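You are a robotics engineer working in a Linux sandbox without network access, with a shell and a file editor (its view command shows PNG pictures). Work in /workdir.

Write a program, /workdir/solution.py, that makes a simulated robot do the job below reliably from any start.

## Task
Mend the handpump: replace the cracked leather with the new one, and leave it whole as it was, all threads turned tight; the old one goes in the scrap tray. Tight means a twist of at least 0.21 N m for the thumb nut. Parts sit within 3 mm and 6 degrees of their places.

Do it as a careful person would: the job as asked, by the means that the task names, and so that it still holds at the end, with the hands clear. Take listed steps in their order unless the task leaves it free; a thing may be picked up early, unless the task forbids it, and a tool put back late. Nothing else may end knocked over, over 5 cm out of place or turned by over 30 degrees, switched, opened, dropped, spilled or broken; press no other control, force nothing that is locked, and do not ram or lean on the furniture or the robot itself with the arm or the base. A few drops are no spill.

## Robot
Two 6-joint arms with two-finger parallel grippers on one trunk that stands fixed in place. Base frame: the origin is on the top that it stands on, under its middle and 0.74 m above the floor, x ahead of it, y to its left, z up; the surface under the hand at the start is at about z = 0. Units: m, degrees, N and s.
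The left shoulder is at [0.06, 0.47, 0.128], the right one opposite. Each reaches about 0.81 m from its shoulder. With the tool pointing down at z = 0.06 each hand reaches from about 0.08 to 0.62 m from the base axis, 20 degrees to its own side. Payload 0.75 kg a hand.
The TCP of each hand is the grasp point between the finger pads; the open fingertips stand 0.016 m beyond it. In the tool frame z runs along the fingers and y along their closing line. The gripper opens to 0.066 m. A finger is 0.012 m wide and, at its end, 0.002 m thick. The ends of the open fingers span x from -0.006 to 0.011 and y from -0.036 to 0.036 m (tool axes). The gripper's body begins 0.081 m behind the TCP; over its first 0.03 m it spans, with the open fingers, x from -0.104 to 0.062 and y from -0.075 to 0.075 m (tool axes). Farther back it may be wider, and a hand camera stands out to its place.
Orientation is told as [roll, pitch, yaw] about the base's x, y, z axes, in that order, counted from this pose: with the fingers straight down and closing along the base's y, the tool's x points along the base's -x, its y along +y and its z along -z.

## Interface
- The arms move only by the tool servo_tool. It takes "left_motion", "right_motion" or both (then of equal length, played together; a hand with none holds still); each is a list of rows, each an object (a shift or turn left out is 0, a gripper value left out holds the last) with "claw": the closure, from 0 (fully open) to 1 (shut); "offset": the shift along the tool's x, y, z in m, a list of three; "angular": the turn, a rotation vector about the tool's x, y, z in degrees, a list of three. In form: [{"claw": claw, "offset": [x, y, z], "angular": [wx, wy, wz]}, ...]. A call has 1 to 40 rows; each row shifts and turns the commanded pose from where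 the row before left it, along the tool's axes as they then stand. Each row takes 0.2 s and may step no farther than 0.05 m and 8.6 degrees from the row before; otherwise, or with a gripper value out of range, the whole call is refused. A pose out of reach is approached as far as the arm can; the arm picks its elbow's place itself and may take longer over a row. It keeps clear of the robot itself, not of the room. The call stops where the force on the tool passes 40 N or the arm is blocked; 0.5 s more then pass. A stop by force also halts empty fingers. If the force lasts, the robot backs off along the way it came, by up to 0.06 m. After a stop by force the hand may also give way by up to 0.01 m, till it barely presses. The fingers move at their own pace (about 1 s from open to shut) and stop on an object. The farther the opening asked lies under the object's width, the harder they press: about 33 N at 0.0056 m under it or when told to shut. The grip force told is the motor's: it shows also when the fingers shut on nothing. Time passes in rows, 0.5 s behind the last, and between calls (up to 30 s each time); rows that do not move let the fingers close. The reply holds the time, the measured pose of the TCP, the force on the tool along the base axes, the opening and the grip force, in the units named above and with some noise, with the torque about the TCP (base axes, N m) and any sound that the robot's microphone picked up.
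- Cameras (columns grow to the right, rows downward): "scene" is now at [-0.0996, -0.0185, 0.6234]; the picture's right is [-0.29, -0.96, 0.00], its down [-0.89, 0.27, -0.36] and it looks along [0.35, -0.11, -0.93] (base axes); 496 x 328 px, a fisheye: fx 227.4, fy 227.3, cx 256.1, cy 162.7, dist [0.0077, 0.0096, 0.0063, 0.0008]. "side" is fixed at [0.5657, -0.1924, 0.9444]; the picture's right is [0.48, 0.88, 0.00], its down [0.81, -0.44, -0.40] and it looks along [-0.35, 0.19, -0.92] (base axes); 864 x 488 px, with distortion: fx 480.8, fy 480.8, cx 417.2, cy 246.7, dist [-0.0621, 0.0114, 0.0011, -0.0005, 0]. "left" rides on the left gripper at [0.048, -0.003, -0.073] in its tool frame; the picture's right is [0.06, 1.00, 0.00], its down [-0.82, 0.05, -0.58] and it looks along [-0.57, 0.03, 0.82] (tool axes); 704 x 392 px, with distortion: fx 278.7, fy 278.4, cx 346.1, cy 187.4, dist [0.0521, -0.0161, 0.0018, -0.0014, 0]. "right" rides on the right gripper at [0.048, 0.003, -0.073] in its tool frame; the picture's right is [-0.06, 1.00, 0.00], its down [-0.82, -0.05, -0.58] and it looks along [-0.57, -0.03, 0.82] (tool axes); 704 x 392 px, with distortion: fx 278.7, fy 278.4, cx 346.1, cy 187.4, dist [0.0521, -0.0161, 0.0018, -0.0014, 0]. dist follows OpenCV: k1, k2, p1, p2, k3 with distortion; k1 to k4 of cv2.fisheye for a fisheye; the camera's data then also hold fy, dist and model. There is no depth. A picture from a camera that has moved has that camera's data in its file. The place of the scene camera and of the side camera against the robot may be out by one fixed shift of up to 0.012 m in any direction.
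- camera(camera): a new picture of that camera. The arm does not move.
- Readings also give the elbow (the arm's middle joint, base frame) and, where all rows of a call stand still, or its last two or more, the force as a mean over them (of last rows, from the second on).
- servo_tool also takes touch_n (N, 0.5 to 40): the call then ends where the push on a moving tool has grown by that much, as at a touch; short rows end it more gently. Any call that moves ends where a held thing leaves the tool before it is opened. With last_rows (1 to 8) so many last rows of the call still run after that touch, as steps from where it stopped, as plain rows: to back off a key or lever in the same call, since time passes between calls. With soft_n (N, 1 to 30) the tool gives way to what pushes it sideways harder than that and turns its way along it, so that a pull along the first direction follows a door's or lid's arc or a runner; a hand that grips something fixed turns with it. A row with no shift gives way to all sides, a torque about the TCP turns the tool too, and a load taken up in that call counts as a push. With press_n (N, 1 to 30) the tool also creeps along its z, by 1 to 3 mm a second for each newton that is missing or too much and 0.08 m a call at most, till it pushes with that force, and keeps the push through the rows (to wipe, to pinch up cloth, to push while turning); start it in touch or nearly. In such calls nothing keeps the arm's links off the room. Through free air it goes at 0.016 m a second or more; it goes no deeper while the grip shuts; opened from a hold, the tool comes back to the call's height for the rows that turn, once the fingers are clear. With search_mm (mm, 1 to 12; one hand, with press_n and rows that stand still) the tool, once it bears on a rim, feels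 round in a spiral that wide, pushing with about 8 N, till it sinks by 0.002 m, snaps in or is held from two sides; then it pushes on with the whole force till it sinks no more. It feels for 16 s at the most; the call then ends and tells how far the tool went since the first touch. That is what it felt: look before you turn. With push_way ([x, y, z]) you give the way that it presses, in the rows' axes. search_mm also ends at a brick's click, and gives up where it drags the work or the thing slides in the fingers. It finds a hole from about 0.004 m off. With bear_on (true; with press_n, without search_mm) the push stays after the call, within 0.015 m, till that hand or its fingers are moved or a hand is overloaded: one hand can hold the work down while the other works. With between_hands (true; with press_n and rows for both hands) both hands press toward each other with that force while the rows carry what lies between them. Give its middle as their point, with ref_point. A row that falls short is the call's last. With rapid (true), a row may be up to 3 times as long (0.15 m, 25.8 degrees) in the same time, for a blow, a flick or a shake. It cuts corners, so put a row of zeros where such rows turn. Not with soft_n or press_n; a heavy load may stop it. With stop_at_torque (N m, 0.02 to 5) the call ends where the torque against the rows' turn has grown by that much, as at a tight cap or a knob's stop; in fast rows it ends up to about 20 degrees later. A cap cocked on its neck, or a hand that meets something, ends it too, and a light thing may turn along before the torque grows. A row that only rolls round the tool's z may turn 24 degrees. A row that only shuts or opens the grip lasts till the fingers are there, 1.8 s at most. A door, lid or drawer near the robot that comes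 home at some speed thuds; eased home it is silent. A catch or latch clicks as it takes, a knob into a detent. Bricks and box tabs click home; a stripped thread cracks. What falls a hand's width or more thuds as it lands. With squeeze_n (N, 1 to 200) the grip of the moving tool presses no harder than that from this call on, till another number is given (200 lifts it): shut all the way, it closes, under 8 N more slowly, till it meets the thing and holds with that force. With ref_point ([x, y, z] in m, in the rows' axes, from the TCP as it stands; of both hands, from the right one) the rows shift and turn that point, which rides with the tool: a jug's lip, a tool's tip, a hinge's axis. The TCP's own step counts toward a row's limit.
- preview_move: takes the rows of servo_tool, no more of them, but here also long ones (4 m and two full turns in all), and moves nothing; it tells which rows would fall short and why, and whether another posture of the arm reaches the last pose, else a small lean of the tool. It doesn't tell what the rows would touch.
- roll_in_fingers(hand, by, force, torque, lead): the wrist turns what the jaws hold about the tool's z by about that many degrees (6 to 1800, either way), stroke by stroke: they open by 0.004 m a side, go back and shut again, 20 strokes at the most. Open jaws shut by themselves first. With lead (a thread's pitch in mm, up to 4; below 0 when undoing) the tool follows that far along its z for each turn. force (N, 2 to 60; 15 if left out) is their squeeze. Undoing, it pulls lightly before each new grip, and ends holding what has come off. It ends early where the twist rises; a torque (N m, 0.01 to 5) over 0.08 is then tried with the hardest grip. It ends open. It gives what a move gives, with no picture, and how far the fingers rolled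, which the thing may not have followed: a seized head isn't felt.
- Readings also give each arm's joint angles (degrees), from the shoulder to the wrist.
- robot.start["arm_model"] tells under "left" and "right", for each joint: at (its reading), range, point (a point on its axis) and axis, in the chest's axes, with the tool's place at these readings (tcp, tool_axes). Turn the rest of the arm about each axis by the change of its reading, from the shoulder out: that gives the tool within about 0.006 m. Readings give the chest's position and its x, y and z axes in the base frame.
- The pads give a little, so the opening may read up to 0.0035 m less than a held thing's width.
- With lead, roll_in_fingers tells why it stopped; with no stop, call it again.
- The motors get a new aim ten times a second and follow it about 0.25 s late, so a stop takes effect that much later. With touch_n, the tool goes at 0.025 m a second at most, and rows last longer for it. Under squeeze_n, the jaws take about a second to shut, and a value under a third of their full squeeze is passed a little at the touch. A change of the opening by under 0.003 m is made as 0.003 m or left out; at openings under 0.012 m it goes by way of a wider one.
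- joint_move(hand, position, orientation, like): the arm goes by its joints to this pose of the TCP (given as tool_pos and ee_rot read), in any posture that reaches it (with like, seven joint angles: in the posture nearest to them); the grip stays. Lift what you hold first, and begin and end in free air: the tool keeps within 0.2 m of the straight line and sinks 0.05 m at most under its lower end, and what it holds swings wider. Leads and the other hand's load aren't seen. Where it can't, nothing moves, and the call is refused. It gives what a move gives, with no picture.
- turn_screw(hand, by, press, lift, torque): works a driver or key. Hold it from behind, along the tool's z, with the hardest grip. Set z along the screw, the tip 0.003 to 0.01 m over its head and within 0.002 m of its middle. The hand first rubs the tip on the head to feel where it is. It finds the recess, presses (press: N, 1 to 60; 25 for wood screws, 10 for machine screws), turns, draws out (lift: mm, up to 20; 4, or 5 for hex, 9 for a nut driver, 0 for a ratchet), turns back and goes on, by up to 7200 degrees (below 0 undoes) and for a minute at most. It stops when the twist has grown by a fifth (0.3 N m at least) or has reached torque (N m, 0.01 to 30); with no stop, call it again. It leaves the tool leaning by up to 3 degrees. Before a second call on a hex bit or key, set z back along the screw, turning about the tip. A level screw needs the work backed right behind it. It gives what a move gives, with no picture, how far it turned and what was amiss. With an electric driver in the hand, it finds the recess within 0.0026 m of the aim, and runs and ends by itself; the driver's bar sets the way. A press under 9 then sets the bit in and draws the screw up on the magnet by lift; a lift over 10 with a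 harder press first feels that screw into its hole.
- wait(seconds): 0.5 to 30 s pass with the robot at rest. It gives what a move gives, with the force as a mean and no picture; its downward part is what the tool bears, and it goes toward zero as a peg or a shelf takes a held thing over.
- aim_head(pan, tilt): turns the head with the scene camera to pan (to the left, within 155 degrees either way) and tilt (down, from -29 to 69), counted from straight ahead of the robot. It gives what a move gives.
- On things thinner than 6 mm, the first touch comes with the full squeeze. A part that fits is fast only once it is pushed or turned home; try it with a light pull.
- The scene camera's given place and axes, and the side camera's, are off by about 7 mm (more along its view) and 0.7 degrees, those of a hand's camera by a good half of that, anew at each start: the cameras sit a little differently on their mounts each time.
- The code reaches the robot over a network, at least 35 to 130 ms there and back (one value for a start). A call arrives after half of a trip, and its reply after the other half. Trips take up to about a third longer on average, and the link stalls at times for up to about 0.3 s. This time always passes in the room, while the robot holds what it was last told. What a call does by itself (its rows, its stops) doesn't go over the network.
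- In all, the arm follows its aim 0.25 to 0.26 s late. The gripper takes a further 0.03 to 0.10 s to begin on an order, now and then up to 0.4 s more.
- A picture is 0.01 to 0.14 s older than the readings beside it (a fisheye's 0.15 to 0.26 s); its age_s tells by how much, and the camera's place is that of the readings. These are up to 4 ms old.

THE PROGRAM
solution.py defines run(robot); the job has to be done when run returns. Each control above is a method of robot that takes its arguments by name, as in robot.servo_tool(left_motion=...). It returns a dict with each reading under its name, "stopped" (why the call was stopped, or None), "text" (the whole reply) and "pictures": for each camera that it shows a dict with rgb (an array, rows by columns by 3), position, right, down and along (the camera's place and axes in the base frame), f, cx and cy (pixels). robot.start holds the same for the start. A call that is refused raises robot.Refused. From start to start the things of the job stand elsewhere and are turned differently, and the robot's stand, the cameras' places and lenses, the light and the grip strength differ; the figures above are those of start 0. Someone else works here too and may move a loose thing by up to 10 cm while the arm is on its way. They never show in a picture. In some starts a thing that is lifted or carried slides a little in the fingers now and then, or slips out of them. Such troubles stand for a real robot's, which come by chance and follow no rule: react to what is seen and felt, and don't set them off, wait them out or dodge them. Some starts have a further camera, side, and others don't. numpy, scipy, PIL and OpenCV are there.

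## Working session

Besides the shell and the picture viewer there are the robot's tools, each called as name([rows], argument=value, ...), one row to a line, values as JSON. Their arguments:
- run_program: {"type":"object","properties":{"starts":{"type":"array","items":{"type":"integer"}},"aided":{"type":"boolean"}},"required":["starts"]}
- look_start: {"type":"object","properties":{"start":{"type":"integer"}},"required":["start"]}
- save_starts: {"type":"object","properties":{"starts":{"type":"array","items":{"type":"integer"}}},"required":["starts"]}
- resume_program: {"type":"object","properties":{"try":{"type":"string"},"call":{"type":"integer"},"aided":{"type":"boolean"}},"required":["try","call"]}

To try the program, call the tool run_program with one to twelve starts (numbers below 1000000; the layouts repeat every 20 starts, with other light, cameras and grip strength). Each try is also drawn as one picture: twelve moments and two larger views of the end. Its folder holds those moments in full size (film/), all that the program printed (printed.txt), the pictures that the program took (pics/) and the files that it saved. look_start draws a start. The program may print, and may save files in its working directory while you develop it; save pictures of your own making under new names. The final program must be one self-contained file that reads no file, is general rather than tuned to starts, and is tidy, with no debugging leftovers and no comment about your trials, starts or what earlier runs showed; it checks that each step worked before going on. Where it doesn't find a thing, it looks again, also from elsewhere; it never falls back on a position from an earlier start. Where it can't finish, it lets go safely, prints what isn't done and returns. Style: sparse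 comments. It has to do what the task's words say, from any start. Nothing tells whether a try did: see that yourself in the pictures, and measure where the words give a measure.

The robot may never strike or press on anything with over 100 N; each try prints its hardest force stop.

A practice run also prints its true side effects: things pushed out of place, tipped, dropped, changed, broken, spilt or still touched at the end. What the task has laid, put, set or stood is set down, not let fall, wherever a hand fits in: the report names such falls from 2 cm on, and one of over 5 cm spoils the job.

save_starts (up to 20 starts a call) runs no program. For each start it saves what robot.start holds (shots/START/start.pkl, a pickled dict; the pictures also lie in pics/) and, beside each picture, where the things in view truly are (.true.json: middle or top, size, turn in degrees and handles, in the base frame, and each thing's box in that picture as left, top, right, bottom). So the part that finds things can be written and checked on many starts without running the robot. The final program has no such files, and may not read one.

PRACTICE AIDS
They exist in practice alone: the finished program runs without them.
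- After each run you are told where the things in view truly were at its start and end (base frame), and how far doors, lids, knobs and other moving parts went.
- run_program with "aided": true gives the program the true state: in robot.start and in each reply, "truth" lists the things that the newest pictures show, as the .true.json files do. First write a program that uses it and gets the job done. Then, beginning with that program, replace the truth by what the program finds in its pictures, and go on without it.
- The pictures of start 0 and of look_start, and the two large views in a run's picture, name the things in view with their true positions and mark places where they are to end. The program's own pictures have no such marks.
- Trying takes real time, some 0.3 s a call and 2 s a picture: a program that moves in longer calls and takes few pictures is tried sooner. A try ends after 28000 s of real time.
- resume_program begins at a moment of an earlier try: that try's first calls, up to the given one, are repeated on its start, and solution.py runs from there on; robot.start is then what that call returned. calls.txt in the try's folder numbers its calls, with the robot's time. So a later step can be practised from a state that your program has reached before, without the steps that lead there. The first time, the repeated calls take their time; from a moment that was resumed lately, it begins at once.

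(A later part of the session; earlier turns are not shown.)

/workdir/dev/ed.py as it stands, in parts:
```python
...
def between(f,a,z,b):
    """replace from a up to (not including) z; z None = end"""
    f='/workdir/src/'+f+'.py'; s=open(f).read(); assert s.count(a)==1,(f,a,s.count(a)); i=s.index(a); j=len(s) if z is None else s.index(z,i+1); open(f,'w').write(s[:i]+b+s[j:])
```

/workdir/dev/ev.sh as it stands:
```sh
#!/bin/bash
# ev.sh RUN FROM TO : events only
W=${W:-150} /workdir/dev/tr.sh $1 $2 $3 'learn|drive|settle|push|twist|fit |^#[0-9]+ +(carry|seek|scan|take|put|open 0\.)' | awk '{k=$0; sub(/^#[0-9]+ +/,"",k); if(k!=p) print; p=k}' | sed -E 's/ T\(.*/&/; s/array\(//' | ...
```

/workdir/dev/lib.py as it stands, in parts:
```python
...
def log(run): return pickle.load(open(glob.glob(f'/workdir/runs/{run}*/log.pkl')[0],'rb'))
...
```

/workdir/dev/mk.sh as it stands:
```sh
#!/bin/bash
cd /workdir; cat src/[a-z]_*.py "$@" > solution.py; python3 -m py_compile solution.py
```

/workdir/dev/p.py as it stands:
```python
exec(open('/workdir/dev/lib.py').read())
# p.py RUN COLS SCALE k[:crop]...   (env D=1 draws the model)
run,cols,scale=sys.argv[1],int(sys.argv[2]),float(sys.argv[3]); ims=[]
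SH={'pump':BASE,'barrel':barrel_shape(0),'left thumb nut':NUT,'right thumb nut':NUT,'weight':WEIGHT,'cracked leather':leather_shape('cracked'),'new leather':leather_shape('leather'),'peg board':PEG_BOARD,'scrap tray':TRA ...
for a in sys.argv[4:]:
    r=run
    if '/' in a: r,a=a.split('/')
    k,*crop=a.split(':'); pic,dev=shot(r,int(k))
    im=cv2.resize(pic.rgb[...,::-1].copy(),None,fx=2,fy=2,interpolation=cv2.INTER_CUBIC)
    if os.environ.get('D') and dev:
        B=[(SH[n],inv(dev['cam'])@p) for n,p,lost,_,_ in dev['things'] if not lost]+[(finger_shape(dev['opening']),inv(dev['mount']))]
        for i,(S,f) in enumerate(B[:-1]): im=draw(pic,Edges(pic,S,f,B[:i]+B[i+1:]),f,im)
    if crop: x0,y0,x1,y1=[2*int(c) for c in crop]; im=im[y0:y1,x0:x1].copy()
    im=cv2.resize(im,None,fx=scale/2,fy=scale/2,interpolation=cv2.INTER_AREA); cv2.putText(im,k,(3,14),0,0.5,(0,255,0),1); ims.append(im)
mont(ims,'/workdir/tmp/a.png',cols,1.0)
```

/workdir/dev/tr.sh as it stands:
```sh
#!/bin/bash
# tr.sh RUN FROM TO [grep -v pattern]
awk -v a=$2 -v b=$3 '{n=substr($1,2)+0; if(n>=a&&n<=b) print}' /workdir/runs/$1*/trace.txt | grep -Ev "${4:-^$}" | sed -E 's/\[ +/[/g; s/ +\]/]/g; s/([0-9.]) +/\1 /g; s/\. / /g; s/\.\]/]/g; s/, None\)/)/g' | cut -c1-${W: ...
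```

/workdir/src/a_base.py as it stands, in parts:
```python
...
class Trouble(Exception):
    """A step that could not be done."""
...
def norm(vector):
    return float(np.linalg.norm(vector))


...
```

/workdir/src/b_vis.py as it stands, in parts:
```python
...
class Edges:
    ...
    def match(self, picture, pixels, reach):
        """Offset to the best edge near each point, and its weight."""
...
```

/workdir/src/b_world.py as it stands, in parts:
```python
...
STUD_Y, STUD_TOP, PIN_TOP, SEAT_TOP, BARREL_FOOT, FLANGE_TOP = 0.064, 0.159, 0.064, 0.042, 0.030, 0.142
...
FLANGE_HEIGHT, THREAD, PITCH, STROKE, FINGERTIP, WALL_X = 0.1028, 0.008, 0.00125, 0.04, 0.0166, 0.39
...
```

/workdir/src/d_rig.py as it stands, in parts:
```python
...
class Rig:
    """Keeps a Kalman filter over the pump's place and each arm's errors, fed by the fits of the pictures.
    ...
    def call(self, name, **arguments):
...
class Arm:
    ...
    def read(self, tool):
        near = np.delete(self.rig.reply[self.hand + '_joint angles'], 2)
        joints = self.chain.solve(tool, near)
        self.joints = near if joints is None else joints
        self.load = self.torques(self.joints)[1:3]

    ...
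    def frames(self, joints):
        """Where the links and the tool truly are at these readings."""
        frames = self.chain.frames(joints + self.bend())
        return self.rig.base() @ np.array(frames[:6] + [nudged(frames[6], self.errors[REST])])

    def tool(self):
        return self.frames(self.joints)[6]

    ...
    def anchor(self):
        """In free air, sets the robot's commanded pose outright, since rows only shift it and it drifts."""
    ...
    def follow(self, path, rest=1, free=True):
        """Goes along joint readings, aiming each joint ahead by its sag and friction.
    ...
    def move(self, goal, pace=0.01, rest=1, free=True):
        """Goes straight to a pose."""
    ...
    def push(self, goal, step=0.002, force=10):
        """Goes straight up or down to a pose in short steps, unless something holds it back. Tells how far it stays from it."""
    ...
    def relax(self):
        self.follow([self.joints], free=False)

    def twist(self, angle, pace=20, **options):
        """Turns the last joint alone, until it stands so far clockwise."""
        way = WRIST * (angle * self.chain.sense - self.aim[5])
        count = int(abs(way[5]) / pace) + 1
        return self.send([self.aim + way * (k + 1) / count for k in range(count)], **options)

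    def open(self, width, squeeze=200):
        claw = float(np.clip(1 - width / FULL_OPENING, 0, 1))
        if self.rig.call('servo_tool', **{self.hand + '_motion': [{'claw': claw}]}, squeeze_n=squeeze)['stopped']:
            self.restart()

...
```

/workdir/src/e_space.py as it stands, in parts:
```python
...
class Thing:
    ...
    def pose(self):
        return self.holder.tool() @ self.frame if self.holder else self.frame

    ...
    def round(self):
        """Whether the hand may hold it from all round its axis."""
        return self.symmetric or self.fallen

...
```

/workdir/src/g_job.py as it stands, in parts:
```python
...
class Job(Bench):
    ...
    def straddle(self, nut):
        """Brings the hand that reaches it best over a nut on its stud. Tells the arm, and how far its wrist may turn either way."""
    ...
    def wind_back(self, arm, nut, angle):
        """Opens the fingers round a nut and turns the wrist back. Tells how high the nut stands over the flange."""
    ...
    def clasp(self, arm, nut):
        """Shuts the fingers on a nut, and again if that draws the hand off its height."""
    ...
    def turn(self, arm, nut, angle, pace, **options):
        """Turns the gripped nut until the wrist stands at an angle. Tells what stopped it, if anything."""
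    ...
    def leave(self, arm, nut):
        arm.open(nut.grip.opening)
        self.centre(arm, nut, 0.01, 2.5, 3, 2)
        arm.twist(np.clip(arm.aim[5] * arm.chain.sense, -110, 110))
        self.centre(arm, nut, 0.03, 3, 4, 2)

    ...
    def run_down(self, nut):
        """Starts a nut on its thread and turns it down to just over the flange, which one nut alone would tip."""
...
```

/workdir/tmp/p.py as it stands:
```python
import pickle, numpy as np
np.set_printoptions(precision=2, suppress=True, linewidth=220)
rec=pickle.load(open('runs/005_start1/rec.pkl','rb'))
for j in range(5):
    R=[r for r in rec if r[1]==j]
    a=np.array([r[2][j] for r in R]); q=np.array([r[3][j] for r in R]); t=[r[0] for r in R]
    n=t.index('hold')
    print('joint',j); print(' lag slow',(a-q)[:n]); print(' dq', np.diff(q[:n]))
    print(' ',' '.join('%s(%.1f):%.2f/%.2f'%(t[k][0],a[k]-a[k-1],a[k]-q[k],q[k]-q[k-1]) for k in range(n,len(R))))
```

```bash
cd /workdir && cat > tmp/q9.py <<'E'
import pickle,sys,numpy as np,glob
run,h,a,b=sys.argv[1],sys.argv[2],int(sys.argv[3]),int(sys.argv[4])
L=pickle.load(open(glob.glob(f'runs/{run}*/log.pkl')[0],'rb'))
for k in range(a-1,b):
    n,kw,r=L[k]
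    if h+'_tool_pos' in r: print(k+1,n[:5],(np.array(r[h+'_tool_pos'])*1e3).round(1),r[h+'_wrist_force'],r[h+'_ft_torque'],np.delete(r[h+'_joint angles'],2),round(r[h+'_grip_width']*1e3,1))
E
python3 tmp/q9.py 039_start240 right 356 372; python3 dev/p.py 039_start240 3 1.0 342:150:50:550:330 358:150:50:550:330 375:150:50:550:330
```

```text
356 servo [371.2  -7.9 181.5] [-6.3, -9.7, -4.3] [0.17, -0.06, 0.01] [ 55.1  43.4  32.1   2.8  99.5 121.9] 46.2
357 servo [371.4  -7.7 172.2] [4.4, 5.8, 3.9] [-0.11, 0.1, -0.01] [ 55.1  43.6  33.4   2.8  98.6 121.9] 46.2
359 servo [371.1  -6.7 168. ] [6.1, 10.8, 7.6] [-0.2, 0.18, 0.03] [ 55.1  43.5  34.5   3.   97.8 121.9] 28.3
360 servo [371.5  -6.9 165.9] [6.1, 9.2, 2.7] [-0.1, 0.16, -0.01] [ 55.1  43.5  34.9   2.9  97.5 121.9] 46.2
361 servo [372.1  -8.2 172. ] [8.9, 11.9, 2.6] [-0.12, 0.16, 0.02] [ 54.9  43.4  34.    3.   98.3 121.9] 46.2
362 servo [371.1  -8.3 167.2] [-1.0, -1.9, -2.3] [0.06, -0.1, -0.02] [ 54.9  43.1  35.4   3.3  97.4 121.9] 46.2
363 servo [371.   -7.9 178.1] [-3.4, -5.5, -4.0] [0.13, -0.14, -0.02] [ 54.9  43.   33.6   3.3  98.5 121.9] 46.2
364 servo [370.6  -8.4 165.8] [-2.4, -3.3, -4.1] [0.15, -0.07, -0.05] [ 54.9  43.1  35.7   3.3  97.3 121.9] 46.2
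365 servo [371.   -8.4 177.7] [-3.7, -6.0, -3.8] [0.07, -0.11, 0.01] [ 54.9  42.9  33.7   3.3  98.5 121.9] 46.2
366 servo [370.9  -7.5 172.7] [-6.8, -8.9, -3.9] [0.03, -0.09, -0.02] [ 54.9  43.5  33.6   3.4  98.5 121.9] 46.2
367 servo [371.1  -7.6 172.6] [-6.7, -10.1, -0.3] [0.22, -0.08, 0.0] [ 54.9  43.5  33.6   3.3  98.5 121.9] 28.3
368 servo [370.9  -7.  179. ] [-6.0, -8.2, -4.0] [0.14, -0.1, -0.04] [ 54.9  43.4  32.5   3.5  99.1 121.9] 28.3
369 servo [370.7  -7.1 180. ] [-2.3, -1.9, 0.7] [0.05, -0.08, -0.04] [54.9 43.5 32.3  3.4 99.4 92.8] 28.3
370 servo [362.9 -24.  172.5] [-9.5, -12.0, 4.5] [0.01, -0.07, -0.01] [ 54.7  43.4  33.7   3.1 103.7  -4.4] 13.2
371 servo [361.1 -23.6 173.8] [-3.9, -4.5, 11.3] [-0.31, 0.19, 0.05] [ 54.8  43.2  33.8   3.2 103.8  -4. ] 0.0
372 servo [365.7 -17.7 172.1] [3.7, 4.6, 2.7] [-0.11, 0.04, -0.03] [ 54.8  43.2  34.2   3.2 101.4  -3.8] 66.1
```

View /workdir/tmp/a.png

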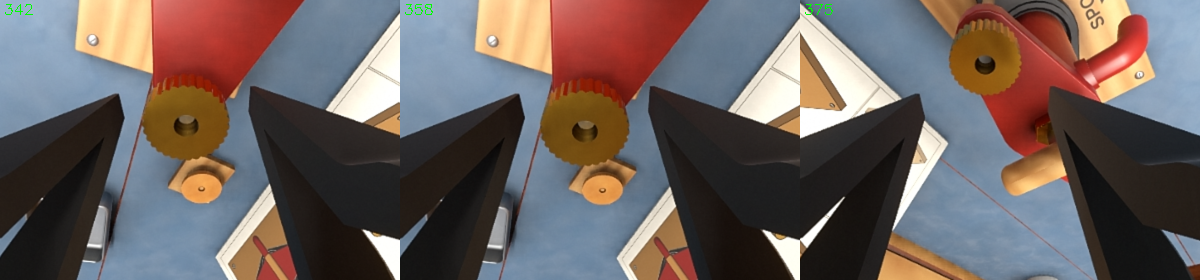

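```bash
cd /workdir && cat > tmp/rise2.py <<'E'
import pickle,glob,re,numpy as np,sys
rows=[]
for d in sorted(sum((glob.glob(f'runs/{p}_*') for p in sys.argv[1:]),[])):
    L=pickle.load(open(d+'/log.pkl','rb')); cur=None; T=open(d+'/trace.txt').read().split('\n'); h=None; st=None
    for l in T:
        m=re.match(r'#(\d+) +(undo|carry|take)',l)
        if m: cur=m.group(2); st=None
        if cur!='undo': continue
        m=re.match(r'#(\d+) +fit \w+ thumb nut s(\S+) .* at \[(.*?)\]',l)
        if m: h=float(m.group(3).split()[2])-142
        m=re.match(r'#(\d+) +open (\S+)',l)
        if m:
            k=int(m.group(1)); hand='left' if 'left_motion' in L[k-1][1] else 'right'; z=lambda k:L[k-1][2][hand+'_tool_pos'][2]*1e3
            if m.group(2)=='0': st=[d[-3:],k,h,z(k),z(k+1)-z(k)]
            else:
                if st and len(st)>5: rows.append(st)
                st=None
        m=re.match(r'#(\d+) +twist',l)
        if m and st: st.append(z(int(m.group(1)))-st[3])
print(len(rows))
for lo,hi in ((-5,3),(3,5),(5,6.5),(6.5,7.5),(7.5,20)):
    S=[r for r in rows if lo<=r[2]<hi]
    print(lo,hi,len(S),'relax',np.percentile([r[4] for r in S],[0,50,99,100]).round(1),'short',np.percentile([r[5] for r in S],[0,50,99,100]).round(1),'last',np.percentile([r[-1] for r in S],[0,50,99,100]).round(1))
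for r in rows:
    if max(r[4:])>3: print(r[:2],np.round(r[2],1),np.round(r[4:],1))
E
python3 tmp/rise2.py 038 039
```

```text
368
-5 3 134 relax [-0.2  0.   0.1  0.1] short [-0.4  0.1  0.3  0.3] last [0.3 1.  1.4 1.4]
3 5 71 relax [-0.1  0.   0.1  0.2] short [-0.2  0.1  0.3  0.4] last [0.5 1.  1.3 1.3]
5 6.5 58 relax [-0.2  0.   0.1  0.1] short [-0.2  0.1  0.4  0.5] last [0.3 0.9 1.4 1.5]
6.5 7.5 83 relax [-0.2  0.   2.1  6.4] short [-1.4  0.1  2.8  7.4] last [-1.4  0.4  1.4  1.7]
7.5 20 22 relax [-0.1  0.1  6.7  7.2] short [-2.1  0.2  1.4  1.6] last [-2.1  0.3  6.7  7.4]
['160', 308] 7.5 [ 4.8 -0.2]
['240', 330] 7.6 [ 7.2 -2.1]
['240', 343] 8.0 [3.  0.7 3.9]
['240', 367] 7.4 [ 6.4  7.4 -0.1]
['240', 395] 7.5 [-0.1  0.1  7.4]
```

```bash
cd /workdir && W=130 dev/ev.sh 039_start227 575 720 | cut -c1-130 | head -40;  W=170 dev/tr.sh 039_start241 622 670 'learn|drive|fit' | head -30
```

```text
#582 !! servo_tool stopped in row 10 (left hand): the held thing left the tool; the commanded pose is now the measured one
#582 TROUBLE the barrel slipped out of the fingers
#599 plan aside None
#599 plan lying None
#599 TROUBLE no hand can bring the barrel there
#612 plan aside None
#612 plan lying None
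#612 TROUBLE no hand can bring the barrel there
#625 plan aside None
#625 plan lying ('left', 'lean 120', [122.4, 254.5,  86.9]))
#635 open 0 w57.1 g33
#673 plan aside ('left', 'lean 85', [211.9, 272.4,   0]))
#693 open 0 w57.1 g33
#706 !! servo_tool stopped in row 31 (left hand): the held thing left the tool; the commanded pose is now the measured one
#706 TROUBLE the barrel slipped out of the fingers
#720 plan aside None
#720 plan lying ('left', 'lean 115', [126.7, 251 ,  87]))
#624 settle 6 [-0.5 -0.4 1.5 0.4 -0.2 -0.1]
#636 dip 11 at [1.9 0.1 54] F[-1.8, 9.3, 8.1] T[-0.08, 0.17, 0.0] w17.0 g32
#641 push h/lag/side/F 28.0/2.1/2.2/8 27.7/3.8/2.1/10 26.1/4.2/2.8/15
#642 !! servo_tool the left tool went since the first touch: [0.0005, -0.0004, -0.0071] | stopped in row 2 (left hand): it sank and bears again, or is held from two sides
#642 feel_in at [2.5 -1.2 44.5] F[1.2, -3.9, 5.2] T[0.05, 0.01, 0.01] w16.4 g33
#645 push h/lag/side/F 18.2/1.8/1.6/6 15.8/1.4/1.5/15
#646 TROUBLE the barrel does not go down into its place
#646 TROUBLE the barrel does not go down into its place
#647 carry barrel [0 0 30] 0.0262 t=1090
#647 put left barrel [0 0 30] 0.0262 t=1090
#651 settle 1 [-0.1 -0.2 0.3 0.1 -0.1 0.1]
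#653 settle 1 [-0 0.1 1.1 -0.1 -0 0.2]
#656 settle 2 [0.3 -0.2 -0.2 -0 0 0.1]
#664 dip 7 at [-1.4 0.8 50.3] F[-1.9, 2.9, -4.1] T[-0.03, -0.06, -0.04] w14.6 g33
```

```bash
cd /workdir && cat > tmp/osc.py <<'E'
import pickle,glob,numpy as np,sys
for d in sorted(sum((glob.glob(f'runs/{p}_*') for p in sys.argv[1:]),[])):
    try: L=pickle.load(open(d+'/log.pkl','rb'))
    except Exception: continue
    for h in ('left','right'):
        prev=None; ev=[]
        for k,(n,kw,r) in enumerate(L):
            if h+'_tool_pos' not in r: continue
            rows=kw.get(h+'_motion')
            still=n=='servo_tool' and rows and 'claw' in rows[0] and rows[0]['claw']<.9
            if prev is not None and still and prev[h+'_grip_width']>0.04:
                dz=np.linalg.norm(np.subtract(r[h+'_tool_pos'],prev[h+'_tool_pos']))*1e3
                if dz>1.5: ev.append((k+1,round(dz,1),np.delete(r[h+'_joint angles'],2).round().astype(int).tolist()))
            prev=r
        if ev: print(d[5:],h,len(ev),ev[0],ev[-1])
E
python3 tmp/osc.py 034 036 038 039; python3 tmp/q9.py 039_start240 right 318 350 | cut -c1-140
```

```text
034_start200 left 1 (626, np.float64(2.5), [54, 38, 58, 0, 85, -64]) (626, np.float64(2.5), [54, 38, 58, 0, 85, -64])
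034_start200 right 1 (481, np.float64(1.5), [28, -5, 96, 3, 86, -133]) (481, np.float64(1.5), [28, -5, 96, 3, 86, -133])
034_start201 left 3 (298, np.float64(2.3), [41, 28, 83, -1, 67, -34]) (762, np.float64(1.6), [56, 2, 93, 0, 82, 58])
034_start202 left 5 (128, np.float64(2.1), [63, -2, 98, -2, 83, 111]) (918, np.float64(2.0), [63, -2, 99, -2, 81, 64])
034_start203 left 4 (126, np.float64(1.5), [54, 2, 93, 3, 83, 111]) (761, np.float64(2.0), [54, 2, 94, 3, 82, -111])
034_start204 right 1 (454, np.float64(1.6), [54, -23, 121, -2, 82, 33]) (454, np.float64(1.6), [54, -23, 121, -2, 82, 33])
034_start205 left 7 (134, np.float64(1.5), [60, -1, 97, 0, 86, 111]) (1142, np.float64(1.7), [68, 22, 66, 0, 94, 111])
034_start207 left 4 (125, np.float64(1.5), [56, 2, 93, 1, 83, 111]) (756, np.float64(1.7), [56, 2, 94, 1, 81, -111])
034_start208 left 3 (123, np.float64(1.6), [55, 4, 90, 0, 86, 111]) (508, np.float64(4.5), [60, 22, 88, -1, 76, -2])
034_start209 left 2 (160, np.float64(1.7), [36, -8, 79, 6, 109, -64]) (244, np.float64(1.5), [74, 20, 68, -4, 96, 111])
034_start211 right 3 (429, np.float64(1.7), [85, -21, 111, 0, 89, 83]) (507, np.float64(3.7), [75, 48, 47, -3, 74, 14])
036_start212 left 3 (49, np.float64(1.7), [62, 21, 74, -1, 86, 15]) (639, np.float64(1.8), [64, 32, 33, -1, 115, -38])
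036_start212 right 3 (428, np.float64(1.7), [33, -2, 136, 4, 49, 42]) (500, np.float64(5.1), [67, 39, 57, -4, 89, -55])
036_start213 left 1 (134, np.float64(1.6), [59, 27, 58, -4, 94, 111]) (134, np.float64(1.6), [59, 27, 58, -4, 94, 111])
036_start213 right 1 (481, np.float64(1.5), [22, -19, 116, 0, 85, 21]) (481, np.float64(1.5), [22, -19, 116, 0, 85, 21])
036_start214 left 2 (511, np.float64(3.2), [64, 9, 104, 3, 62, 6]) (841, np.float64(1.7), [60, -2, 99, 4, 84, 75])
036_start215 left 3 (240, np.float64(2.0), [75, 19, 70, -1, 92, 111]) (733, np.float64(2.2), [70, -5, 103, -1, 83, 111])
036_start216 left 3 (117, np.float64(2.0), [56, 2, 93, 1, 82, 110]) (680, np.float64(1.7), [36, -1, 96, 1, 80, 40])
036_start217 left 2 (123, np.float64(1.6), [56, 4, 90, -4, 87, 111]) (339, np.float64(1.6), [9, 5, 91, -4, 84, 10])
036_start218 left 1 (127, np.float64(1.7), [65, 6, 88, 2, 84, 111]) (127, np.float64(1.7), [65, 6, 88, 2, 84, 111])
036_start219 left 2 (648, np.float64(1.6), [78, 34, 32, -12, 110, 74]) (677, np.float64(3.8), [88, 4, 85, -2, 90, 88])
036_start219 right 1 (451, np.float64(1.7), [50, 10, 83, -2, 88, 90]) (451, np.float64(1.7), [50, 10, 83, -2, 88, 90])
036_start220 right 2 (311, np.float64(2.8), [55, 41, 32, 3, 99, -110]) (319, np.float64(2.1), [41, 21, 49, 20, 97, -56])
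036_start222 left 4 (257, np.float64(1.9), [70, 22, 65, -2, 91, 111]) (833, np.float64(2.0), [63, -2, 99, -2, 82, 109])
036_start225 left 5 (255, np.float64(1.5), [68, 22, 65, 0, 95, 111]) (778, np.float64(3.1), [61, -2, 98, 0, 85, 88])
036_start225 right 1 (436, np.float64(1.6), [86, -23, 112, 4, 93, 105]) (436, np.float64(1.6), [86, -23, 112, 4, 93, 105])
036_start226 right 2 (311, np.float64(1.7), [57, 42, 31, -4, 99, 93]) (1178, np.float64(1.7), [57, 46, 31, -4, 100, 16])
038_start160 left 3 (514, np.float64(3.6), [82, 31, 88, -26, 94, -36]) (610, np.float64(1.6), [100, 11, 126, -56, 62, 132])
038_start160 right 3 (335, np.float64(4.0), [55, 41, 32, 3, 99, 93]) (777, np.float64(1.6), [76, 1, 96, 3, 79, 15])
038_start161 left 7 (125, np.float64(1.7), [56, 2, 92, 0, 83, 110]) (775, np.float64(2.4), [115, 5, 128, -49, 56, -60])
038_start162 left 3 (345, np.float64(1.6), [18, 4, 92, -2, 82, 20]) (631, np.float64(1.8), [84, 0, 139, -47, 68, 137])
038_start163 left 8 (134, np.float64(1.7), [54, 2, 93, 3, 83, 111]) (698, np.float64(2.0), [113, 6, 128, -51, 59, 126])
038_start164 left 4 (121, np.float64(1.6), [57, 10, 82, 5, 87, 111]) (755, np.float64(2.3), [78, -6, 102, 5, 82, -61])
038_start164 right 1 (483, np.float64(2.3), [68, 0, 102, -2, 78, 26]) (483, np.float64(2.3), [68, 0, 102, -2, 78, 26])
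038_start169 left 1 (426, np.float64(1.6), [0, -42, 132, -3, 94, 18]) (426, np.float64(1.6), [0, -42, 132, -3, 94, 18])
038_start172 left 4 (135, np.float64(2.0), [62, 21, 67, -1, 93, 111]) (666, np.float64(3.4), [93, -1, 134, -48, 61, -57])
038_start172 right 2 (261, np.float64(2.1), [62, 21, 66, -2, 94, -111]) (793, np.float64(2.5), [114, 14, 121, -59, 68, 128])
038_start173 left 5 (347, np.float64(1.6), [35, -5, 106, -2, 62, 34]) (571, np.float64(2.0), [52, -11, 110, -3, 79, -30])
038_start173 right 1 (753, np.float64(3.5), [103, 8, 125, -52, 59, -61]) (753, np.float64(3.5), [103, 8, 125, -52, 59, -61])
039_start227 left 7 (122, np.float64(1.9), [56, 2, 93, 1, 83, 111]) (1004, np.float64(1.9), [56, 2, 94, 1, 81, -111])
039_start227 right 1 (8, np.float64(1.5), [61, 32, 25, 0, 124, 61]) (8, np.float64(1.5), [61, 32, 25, 0, 124, 61])
039_start228 left 3 (273, np.float64(2.0), [64, 26, 58, 0, 96, 111]) (915, np.float64(1.7), [55, 4, 92, 0, 85, 77])
039_start229 left 1 (542, np.float64(2.2), [71, 12, 100, -4, 71, 8]) (542, np.float64(2.2), [71, 12, 100, -4, 71, 8])
039_start230 left 2 (125, np.float64(1.6), [53, 18, 71, -1, 92, 110]) (369, np.float64(2.4), [31, -3, 86, -2, 97, 29])
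039_start230 right 1 (476, np.float64(2.3), [40, 0, 100, -5, 81, 56]) (476, np.float64(2.3), [40, 0, 100, -5, 81, 56])
039_start231 left 4 (131, np.float64(1.6), [62, -1, 97, -2, 85, 111]) (759, np.float64(1.5), [62, -1, 98, -2, 84, 20])
039_start231 right 1 (454, np.float64(1.9), [64, -17, 116, 1, 81, -118]) (454, np.float64(1.9), [64, -17, 116, 1, 81, -118])
039_start232 left 1 (129, np.float64(1.5), [62, 21, 66, -1, 94, 111]) (129, np.float64(1.5), [62, 21, 66, -1, 94, 111])
039_start232 right 2 (179, np.float64(1.5), [62, 21, 74, -2, 86, 15]) (497, np.float64(3.7), [67, 40, 57, -5, 90, -55])
039_start233 left 2 (131, np.float64(1.9), [59, 27, 58, -4, 94, 110]) (362, np.float64(1.6), [34, -3, 103, 0, 65, 32])
039_start233 right 1 (465, np.float64(2.3), [22, -19, 117, 0, 85, 21]) (465, np.float64(2.3), [22, -19, 117, 0, 85, 21])
039_start234 left 3 (127, np.float64(1.6), [60, -2, 98, 3, 86, 111]) (744, np.float64(2.1), [60, -2, 99, 3, 84, -5])
039_start235 left 5 (123, np.float64(1.5), [70, -5, 102, -1, 84, 111]) (748, np.float64(1.8), [70, -5, 102, -1, 84, -86])
039_start237 left 4 (129, np.float64(2.0), [56, 4, 91, -4, 87, 111]) (809, np.float64(1.8), [56, 4, 92, -4, 85, 104])
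039_start237 right 1 (464, np.float64(1.7), [57, -9, 100, 1, 90, 73]) (464, np.float64(1.7), [57, -9, 100, 1, 90, 73])
039_start240 left 1 (128, np.float64(1.8), [47, 23, 62, 3, 94, 111]) (128, np.float64(1.8), [47, 23, 62, 3, 94, 111])
039_start240 right 2 (382, np.float64(3.7), [55, 44, 34, 3, 99, -3]) (989, np.float64(2.9), [55, 45, 31, 3, 101, 10])
039_start241 left 6 (133, np.float64(1.8), [56, 3, 92, 0, 84, 111]) (834, np.float64(1.5), [56, 2, 93, 0, 82, 67])
318 servo [370.9  -8.1 172.5] [-5.8, -7.3, -4.9] [0.25, -0.02, -0.05] [54.9 42.7 35.1  3.2 97.6 92.7] 28.3
319 servo [373.3  -8.3 173. ] [6.3, 8.6, 6.2] [-0.15, 0.13, -0.03] [  54.9   43.1   34.2    2.8   97.9 -121.1] 28.3
320 servo [372.8  -8.2 170.2] [6.4, 7.6, 3.0] [-0.14, 0.14, 0.0] [  54.9   43.1   34.9    2.9   97.4 -121.8] 46.2
321 servo [370.9  -7.1 175. ] [-4.3, -6.7, -4.8] [0.14, -0.1, 0.03] [  55.1   42.9   34.2    2.8   97.9 -121.6] 46.2
322 servo [372.1  -8.6 166.9] [5.5, 9.7, 3.2] [-0.15, 0.11, -0.03] [  54.9   43.1   35.5    2.8   97.2 -121.7] 46.2
323 servo [371.9  -7.9 172.6] [5.4, 9.3, 3.3] [-0.12, 0.07, 0.01] [  55.    43.    34.6    2.8   97.7 -121.6] 46.2
324 servo [370.6  -7.7 176.3] [-4.4, -7.1, -4.2] [0.12, -0.11, 0.02] [ 55.1  42.9  34.1   2.8  98.2 121.7] 46.2
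325 servo [372.6  -8.9 175.6] [4.5, 6.7, 3.4] [-0.15, 0.07, 0.02] [ 54.9  42.9  34.1   2.8  98.1 121.9] 46.2
326 servo [372.2  -8.3 168.4] [6.7, 10.0, 3.8] [-0.15, 0.05, -0.02] [ 54.9  43.   35.3   3.   97.3 121.7] 46.2
327 servo [372.1  -8.5 176.8] [-1.1, -0.9, -1.4] [0.04, 0.04, 0.02] [ 54.9  42.9  34.    3.   98.2 121.7] 46.2
328 servo [371.5  -7.3 172.8] [6.0, 8.1, 3.2] [-0.1, 0.1, 0.03] [ 55.   43.   34.6   3.   97.6 121.7] 46.2
330 servo [371.2  -7.7 175.9] [3.5, 3.6, 1.2] [-0.21, 0.05, 0.0] [ 55.   42.9  34.2   3.1  98.  121.7] 28.3
331 servo [371.   -8.1 183.1] [-6.1, -9.4, -5.2] [0.1, -0.13, -0.01] [ 54.9  42.7  33.1   3.2  98.8 121.7] 28.3
332 servo [371.4  -8.5 173.8] [-4.7, -6.8, -13.9] [0.1, 0.07, -0.19] [54.9 42.8 34.8  3.1 97.8 93. ] 28.3
333 servo [371.3  -8.7 175.8] [0.2, 2.0, -0.7] [0.05, 0.04, -0.01] [54.9 42.9 34.2  3.1 98.2 92.5] 46.5
334 servo [371.5  -8.  180.2] [4.5, 6.2, 4.2] [-0.08, 0.12, 0.03] [ 54.9  42.8  33.5   3.2  98.5 121.6] 46.5
335 servo [372.1  -8.9 177.6] [-0.2, -0.1, 2.1] [-0.1, 0.15, 0.0] [ 54.9  43.1  33.4   2.8  98.8 121.9] 46.5
336 servo [371.7  -8.3 171.1] [5.7, 7.4, 4.6] [-0.14, 0.08, -0.02] [ 55.   43.3  34.3   2.8  98.1 121.7] 46.5
337 servo [370.6  -7.5 171.5] [-0.7, -1.7, -1.8] [-0.16, 0.03, 0.04] [ 55.   43.2  34.4   3.2  98.  121.7] 46.5
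338 servo [371.3  -7.1 178.1] [-5.7, -8.9, -4.5] [0.17, -0.07, 0.01] [ 55.   43.1  33.4   3.1  98.4 121.7] 46.5
339 servo [371.2  -7.1 177.4] [2.8, 2.9, 2.2] [0.03, 0.06, -0.01] [ 55.   43.1  33.4   3.1  98.4 121.7] 46.5
340 servo [370.7  -7.3 167.8] [6.2, 7.9, 3.1] [-0.1, 0.15, 0.04] [ 55.   43.3  34.9   3.1  97.6 121.7] 46.5
341 servo [371.1  -8.2 175.3] [-3.3, -5.4, -3.6] [0.13, -0.04, 0.03] [ 55.   43.1  33.8   2.9  98.4 121.7] 46.5
343 servo [371.2  -8.2 175.4] [-0.7, 0.3, 0.1] [-0.01, -0.06, -0.01] [ 55.   43.1  33.8   2.9  98.4 121.7] 28.3
344 servo [371.2  -8.7 178.4] [-5.7, -8.3, -4.7] [0.12, -0.14, -0.04] [ 55.   43.1  33.3   2.9  98.8 121.7] 28.3
345 servo [371.2  -8.  176.1] [3.5, 6.7, 2.1] [-0.1, 0.15, -0.01] [55.  43.2 33.6  2.8 98.6 92.4] 28.3
346 servo [372.2  -8.8 179.3] [-0.8, -1.9, -1.9] [0.0, 0.02, 0.0] [  55.    42.9   33.4    2.6   98.7 -121. ] 28.0
347 servo [372.2  -8.5 179.2] [0.5, 3.1, 1.9] [-0.17, 0.06, -0.04] [  55.    43.    33.4    2.6   98.6 -121.6] 46.2
348 servo [370.3  -9.  168.6] [0.3, 0.1, 3.1] [-0.09, 0.02, 0.03] [  55.1   43.6   34.1    2.9   98.7 -121.5] 46.2
349 servo [370.4  -7.9 174.1] [-4.2, -5.7, -4.0] [0.18, -0.09, 0.0] [  55.1   43.5   33.3    2.9   98.9 -121.5] 46.2
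350 servo [370.9  -7.  177.7] [4.4, 6.3, 4.6] [-0.13, 0.05, 0.0] [ 55.1  43.5  32.6   3.   99.1 121.7] 46.2
```

```bash
cd /workdir && cat > tmp/osc2.py <<'E'
import pickle,glob,numpy as np,sys,collections
B=collections.defaultdict(list)
for d in sorted(sum((glob.glob(f'runs/{p}_*') for p in sys.argv[1:]),[])):
    try: L=pickle.load(open(d+'/log.pkl','rb'))
    except Exception: continue
    for h in ('left','right'):
        prev=None; ev=[]
        for k,(n,kw,r) in enumerate(L):
            if h+'_tool_pos' not in r: continue
            rows=kw.get(h+'_motion')
            if prev is not None and rows and n=='servo_tool' and kw.get('stop_at_torque')==0.3:
                q=np.delete(r[h+'_joint angles'],2); dq=q-np.delete(prev[h+'_joint angles'],2)
                ev.append(((r[h+'_tool_pos'][2]-prev[h+'_tool_pos'][2])*1e3,*q[:5]))
            prev=r
        if ev:
            e=np.array(ev)
            for key in set(map(tuple,(e[:,2:4]//12).tolist())):
                m=((e[:,2:4]//12)==key).all(1)
                if m.sum()>5 and e[m,3].mean()<62: print(d[5:],int(d[-3:])%20,h,m.sum(),'rms %.1f max %.1f'%(np.sqrt((e[m,0]**2).mean()),np.abs(e[m,0]).max()),e[m,1:].mean(0).round())
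E
python3 tmp/osc2.py 03 02 2>/dev/null | head -0; python3 tmp/osc2.py 031 032 033 034 036 038 039 | sort -k2,2n -k3,3 | cut -c1-100
```

```text
031_start120 0 right 12 rms 2.8 max 5.3 [55. 44. 33.  3. 99.]
034_start200 0 right 22 rms 2.5 max 6.7 [55. 44. 33.  3. 99.]
036_start220 0 right 11 rms 5.1 max 8.2 [55. 44. 33.  3. 99.]
038_start160 0 right 11 rms 2.9 max 5.7 [55. 44. 33.  3. 99.]
039_start240 0 right 26 rms 4.7 max 9.7 [55. 44. 33.  3. 99.]
033_start144 4 right 9 rms 1.1 max 2.2 [66. 31. 57. -2. 91.]
034_start204 4 right 20 rms 1.6 max 4.5 [66. 31. 57. -2. 91.]
038_start164 4 right 9 rms 1.3 max 2.8 [66. 31. 57. -2. 91.]
032_start146 6 right 11 rms 3.1 max 5.6 [57. 45. 33. -4. 99.]
034_start206 6 right 26 rms 3.2 max 6.8 [57. 45. 33. -4. 99.]
036_start226 6 right 24 rms 2.8 max 6.4 [57. 45. 33. -4. 99.]
034_start210 10 right 23 rms 1.4 max 2.7 [62. 38. 44. -5. 97.]
039_start230 10 right 23 rms 1.7 max 4.1 [62. 39. 44. -5. 97.]
```

```bash
cd /workdir && cat > dev/swing.py <<'E'

def run(robot):
    np.set_printoptions(precision=1, suppress=True, linewidth=200)
    rig = Rig(robot); arm = rig.arms[1]; rig.call('wait', seconds=1); arm.anchor()
    arm.move(arm.frames(arm.home)[6], 0.025)
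    def go(q):
        way = np.array(q, float) - arm.joints; n = int(np.abs(way).sum() / 5) + 1
        arm.follow([arm.joints + way * (k + 1) / n for k in range(n)])
    def series(tag, n=10, **kw):
        z = []
        for _ in range(n):
            r = rig.call('servo_tool', right_motion=[{}]) if not kw else rig.call('wait', **kw); z.append(r['right_tool_pos'][2] * 1e3)
        print(tag, arm.joints.round(), 'z', np.array(z) - np.mean(z))
    for q in ([0, 25, 60, 3, 95, 120], [0, 38, 44, 3, 97, 120], [0, 41, 38, 3, 98, 120], [0, 43, 33, 3, 99, 120], [0, 43, 33, 3, 99, 0], [0, 43, 33, 3, 90, 0], [0, 43, 33, 3, 80, 0], [0, 45, 28, 3, 99, 0], [0, 43, 33, 20, 99, 0], [0, 43, 33, 3, 99, -120]):
        go(q); arm.anchor(); go(q); series('rows')
    series('wait', seconds=0.5); series('wait', seconds=2)
    for w in (120, -120, 120): arm.twist(w); series('twist', 5)
    arm.relax(); series('relax')
    arm.open(0.046); series('open'); arm.open(0); series('shut')
    go([0, 25, 60, 3, 95, 0])
E
dev/mk.sh dev/swing.py
```

```text
(no output)
```

run_program(starts=[240], aided=true)

```text
start 240: the program ran to its end; ended at 235 s after 206 calls; force stops 0; side effects: none; picture: runs/040_start240/film.png
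truly, at the start (base frame, m): new leather middle [0.441, -0.169, 0.023], turned -101.0 degrees; pump barrel middle [0.354, 0.05, 0.09], turned -90.0 degrees; thumb nut middle [0.375, 0.114, 0.15], turned -90.0 degrees; thumb nut middle [0.375, -0.014, 0.15], turned -90.0 degrees; lift pump scrap top [0.31, -0.283, 0.004], turned -85.0 degrees; pump plunger middle [0.375, 0.05, 0.117], slid to -0.0 (shut 0.0, open 0.04); peg board middle [0.441, -0.169, 0.012], turned -101.0 degrees; scrap tray middle [0.31, -0.283, 0.013], turned -85.0 degrees; handpump leaflet middle [0.622, -0.105, 0.133], turned -94.0 degrees
truly, at the end (base frame, m): new leather middle [0.441, -0.169, 0.023], turned -101.0 degrees; pump barrel middle [0.354, 0.05, 0.09], turned -90.0 degrees; thumb nut middle [0.375, 0.114, 0.15], turned -90.0 degrees; thumb nut middle [0.375, -0.014, 0.15], turned -90.0 degrees; lift pump scrap top [0.31, -0.283, 0.004], turned -85.0 degrees; pump plunger middle [0.375, 0.05, 0.117], slid to -0.0 (shut 0.0, open 0.04); scrap tray middle [0.31, -0.283, 0.013], turned -85.0 degrees; peg board middle [0.441, -0.169, 0.012], turned -101.0 degrees; handpump leaflet middle [0.622, -0.105, 0.133], turned -94.0 degrees
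truly, parts that move: pump plunger slides from 0 (shut) to 40 (open) mm: -0 at the start, -0 to -0 on the way, -0 at the end
rows [ -0.  25.  60.   3.  95. 120.] z [-0.3 -0.2 -0.2 -0.1 -0.1  0.   0.1  0.2  0.2  0.3]
rows [ -0.  38.  44.   3.  97. 120.] z [ 0.1  0.1  0.1  0.1  0.1  0.   0.  -0.2 -0.2 -0.3]
rows [  0.  42.  38.   3.  98. 120.] z [ 0.3  0.3  0.2  0.2  0.1  0.  -0.1 -0.4 -0.4 -0.5]
rows [ -0.  43.  33.   3.  99. 120.] z [-0.3 -0.4 -0.4 -0.2 -0.1  0.   0.1  0.2  0.3  0.4]
rows [ 0. 43. 34.  3. 99.  0.] z [-0.1 -0.3 -0.1 -0.  -0.   0.1  0.1  0.1  0.1  0.2]
rows [ 0. 43. 34.  3. 89.  0.] z [ 0.4  0.2  0.  -0.1 -0.1 -0.1 -0.1 -0.1 -0.1 -0.1]
rows [ 0. 43. 34.  3. 79. -0.] z [-0.8 -0.7 -0.5 -0.3 -0.1  0.   0.2  0.4  0.6  0.8]
rows [ -0.  45.  27.   3. 100.  -0.] z [-0.4 -0.3 -0.2 -0.1  0.  -0.1  0.1  0.2  0.3  0.4]
rows [ 0. 43. 34. 20. 99.  0.] z [-0.7 -0.5 -0.4 -0.3 -0.1  0.1  0.3  0.5  0.7  0.8]
rows [   0.   43.   32.    3.   99. -120.] z [ 0.1  0.1 -0.  -0.  -0.  -0.  -0.  -0.  -0.   0.1]
wait [   0.   43.   32.    3.   99. -120.] z [-0.3 -0.2 -0.2 -0.1 -0.1  0.   0.1  0.1  0.2  0.3]
wait [   0.   43.   32.    3.   99. -120.] z [-0.8 -0.6 -0.4 -0.3  0.   0.1  0.3  0.4  0.5  0.5]
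twist [  0.  43.  32.   3.  99. 120.] z [-0.4 -0.2 -0.1  0.1  0.4]
twist [   0.   43.   32.    3.   99. -120.] z [-0.1  0.   0.   0.   0. ]
twist [  0.  42.  32.   3. 100. 120.] z [-0.2 -0.1 -0.   0.1  0.2]
relax [  0.  42.  32.   3.  99. 120.] z [-0.4 -0.2 -0.2 -0.2 -0.1  0.1  0.1  0.2  0.2  0.3]
open [  0.  42.  32.   3. 100. 120.] z [-0.4 -0.3 -0.2 -0.2 -0.1  0.   0.1  0.2  0.3  0.4]
shut [  0.  42.  32.   3.  99. 120.] z [-0.8 -0.6 -0.5 -0.3 -0.1  0.1  0.2  0.5  0.6  0.8]
```

```bash
cd /workdir && cat > tmp/e4.py <<'E'
exec(open('/workdir/dev/ed.py').read())
between('g_job',"    def undo(self, nut):","    def run_down(self, nut):",'''    def stroke_back(self, arm, nut, end):
        """Turns a nut back by one stroke, or until it binds. Tells whether it came up with the hand and was lowered again."""
        self.clasp(arm, nut)
        start, height = arm.tool()[2, 3], nut.frame[2, 3] - FLANGE_TOP
        arm.relax()
        for angle, pace in ((end - 30, 10), (0, 20), (-end, 20)):
            self.turn(arm, nut, angle, pace)
            if height > THREAD - 0.003 and arm.tool()[2, 3] > start + 0.003:
                arm.push(pose((*arm.tool()[:2, 3], start + 0.001), arm.tool()), force=6)
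                arm.relax()
                return True
            if height > 0.003 and abs(arm.torque) > 0.15:
                break
        return False

    def undo(self, nut):
        """Turns a nut back until it rises no more or proves to be free."""
        (arm, end), heights = self.straddle(nut), [-1.0, -1.0]
        while heights[-1] < THREAD - 0.002 or heights[-1] - heights[-2] > 0.35 * PITCH * end / 180:
            if len(heights) > 20:
                raise Trouble(f'the {nut.name} does not come undone')
            heights.append(self.wind_back(arm, nut, end))
            if self.stroke_back(arm, nut, end):
                break
        self.leave(arm, nut)

''')
E
cat dev/ed.py; python3 tmp/e4.py; dev/mk.sh; ls dev; head -3 dev/t[4-9].py | cut -c1-150; grep -E "^#(599|612|625) .*fit barrel s0.[5-9]" runs/039_start227/trace.txt | cut -c1-150; python3 dev/p.py 039_start227 2 0.8 599 625
```

```text
def sub(f,a,b):
    f='/workdir/src/'+f+'.py'; s=open(f).read(); assert s.count(a)==1,(f,a,s.count(a)); open(f,'w').write(s.replace(a,b))
def between(f,a,z,b):
    """replace from a up to (not including) z; z None = end"""
    f='/workdir/src/'+f+'.py'; s=open(f).read(); assert s.count(a)==1,(f,a,s.count(a)); i=s.index(a); j=len(s) if z is None else s.index(z,i+1); open(f,'w').write(s[:i]+b+s[j:])
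a_old.py
b1.py
b2.py
ba0.py
c1.py
c10.py
c11.py
c12.py
c13.py
c14.py
c15.py
c16.py
c2.py
c3.py
c4.py
c5.py
c6.py
c7.py
c8.py
c9.py
calib.py
common.py
dbg.py
draw.py
drop.py
e1.py
e10.py
e2.py
e3.py
e4.py
e5.py
e6.py
e7.py
e8.py
e9.py
ed.py
ev.sh
fake.py
h1.py
h2.py
h3.py
kin.py
lib.py
mk.sh
mont.py
nh.py
p.py
pics.py
plot.py
replay.py
res.py
rf.py
sum.py
swing.py
t1.py
t10.py
t11.py
t12.py
t2.py
t3.py
t4.py
t5.py
t6.py
t7.py
t8.py
t9.py
tip.py
tr.sh
tw.py
upset.py
vis0.py
x0.py
x1.py
==> dev/t4.py <==
exec(open('/workdir/dev/lib.py').read())
true=pose((-.1275,-.3162,0),spin('z',22)); ims=[]
L=log('010')

==> dev/t5.py <==
exec(open('/workdir/dev/fake.py').read())
what=sys.argv[1]; rng=np.random.default_rng(int(sys.argv[2]))
for i in range(int(sys.argv[3])):

==> dev/t6.py <==
exec(open('/workdir/dev/fake.py').read())
j=fake(1); th=j.barrel; S=th.stances()[24:]
for n in (0,6,12,18,48+3,96+5):

==> dev/t7.py <==
exec(open('/workdir/dev/fake.py').read())
rng=np.random.default_rng(int(sys.argv[1])); res=[]
def grips(self,thing):

==> dev/t8.py <==
exec(open('/workdir/dev/fake.py').read())
j=fake(1); what=sys.argv[1]
for th in (*j.nuts,j.barrel,j.weight): th.lost=True

==> dev/t9.py <==
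# t9.py THING STANCE N SEED: offline righting of a fallen thing at random places
exec(open('/workdir/dev/fake.py').read())
name,stance,N,seed=sys.argv[1],int(sys.argv[2]),int(sys.argv[3]),int(sys.argv[4]); rng=np.random.default_rng(seed)
#599     fit barrel s0.66 n80 u2.8 d [ -5.9  -4.8   5.2 -11.1  -9.2  -3.4] at [ 51.3 182.9  92.1] tilt 65.2 
#612     fit barrel s0.66 n82 u2.7 d [ -5.6  -4.5   5.1 -11.2  -9.3  -3.4] at [ 51.3 182.9  92.1] tilt 65.1 
#625     fit barrel s0.86 n35 u0.7 d [-4.8 -0.2  6.1  1.4 -4.3  2.1] at [ 52.2 184.4  93.1] tilt 62.6 
#625     fit barrel s0.50 n11 u0.5 d [ 0.5 -0.8  0.1 -0.4 -0.3  0.7] at [ 48.9 180.9  29. ] tilt 88.3 
```

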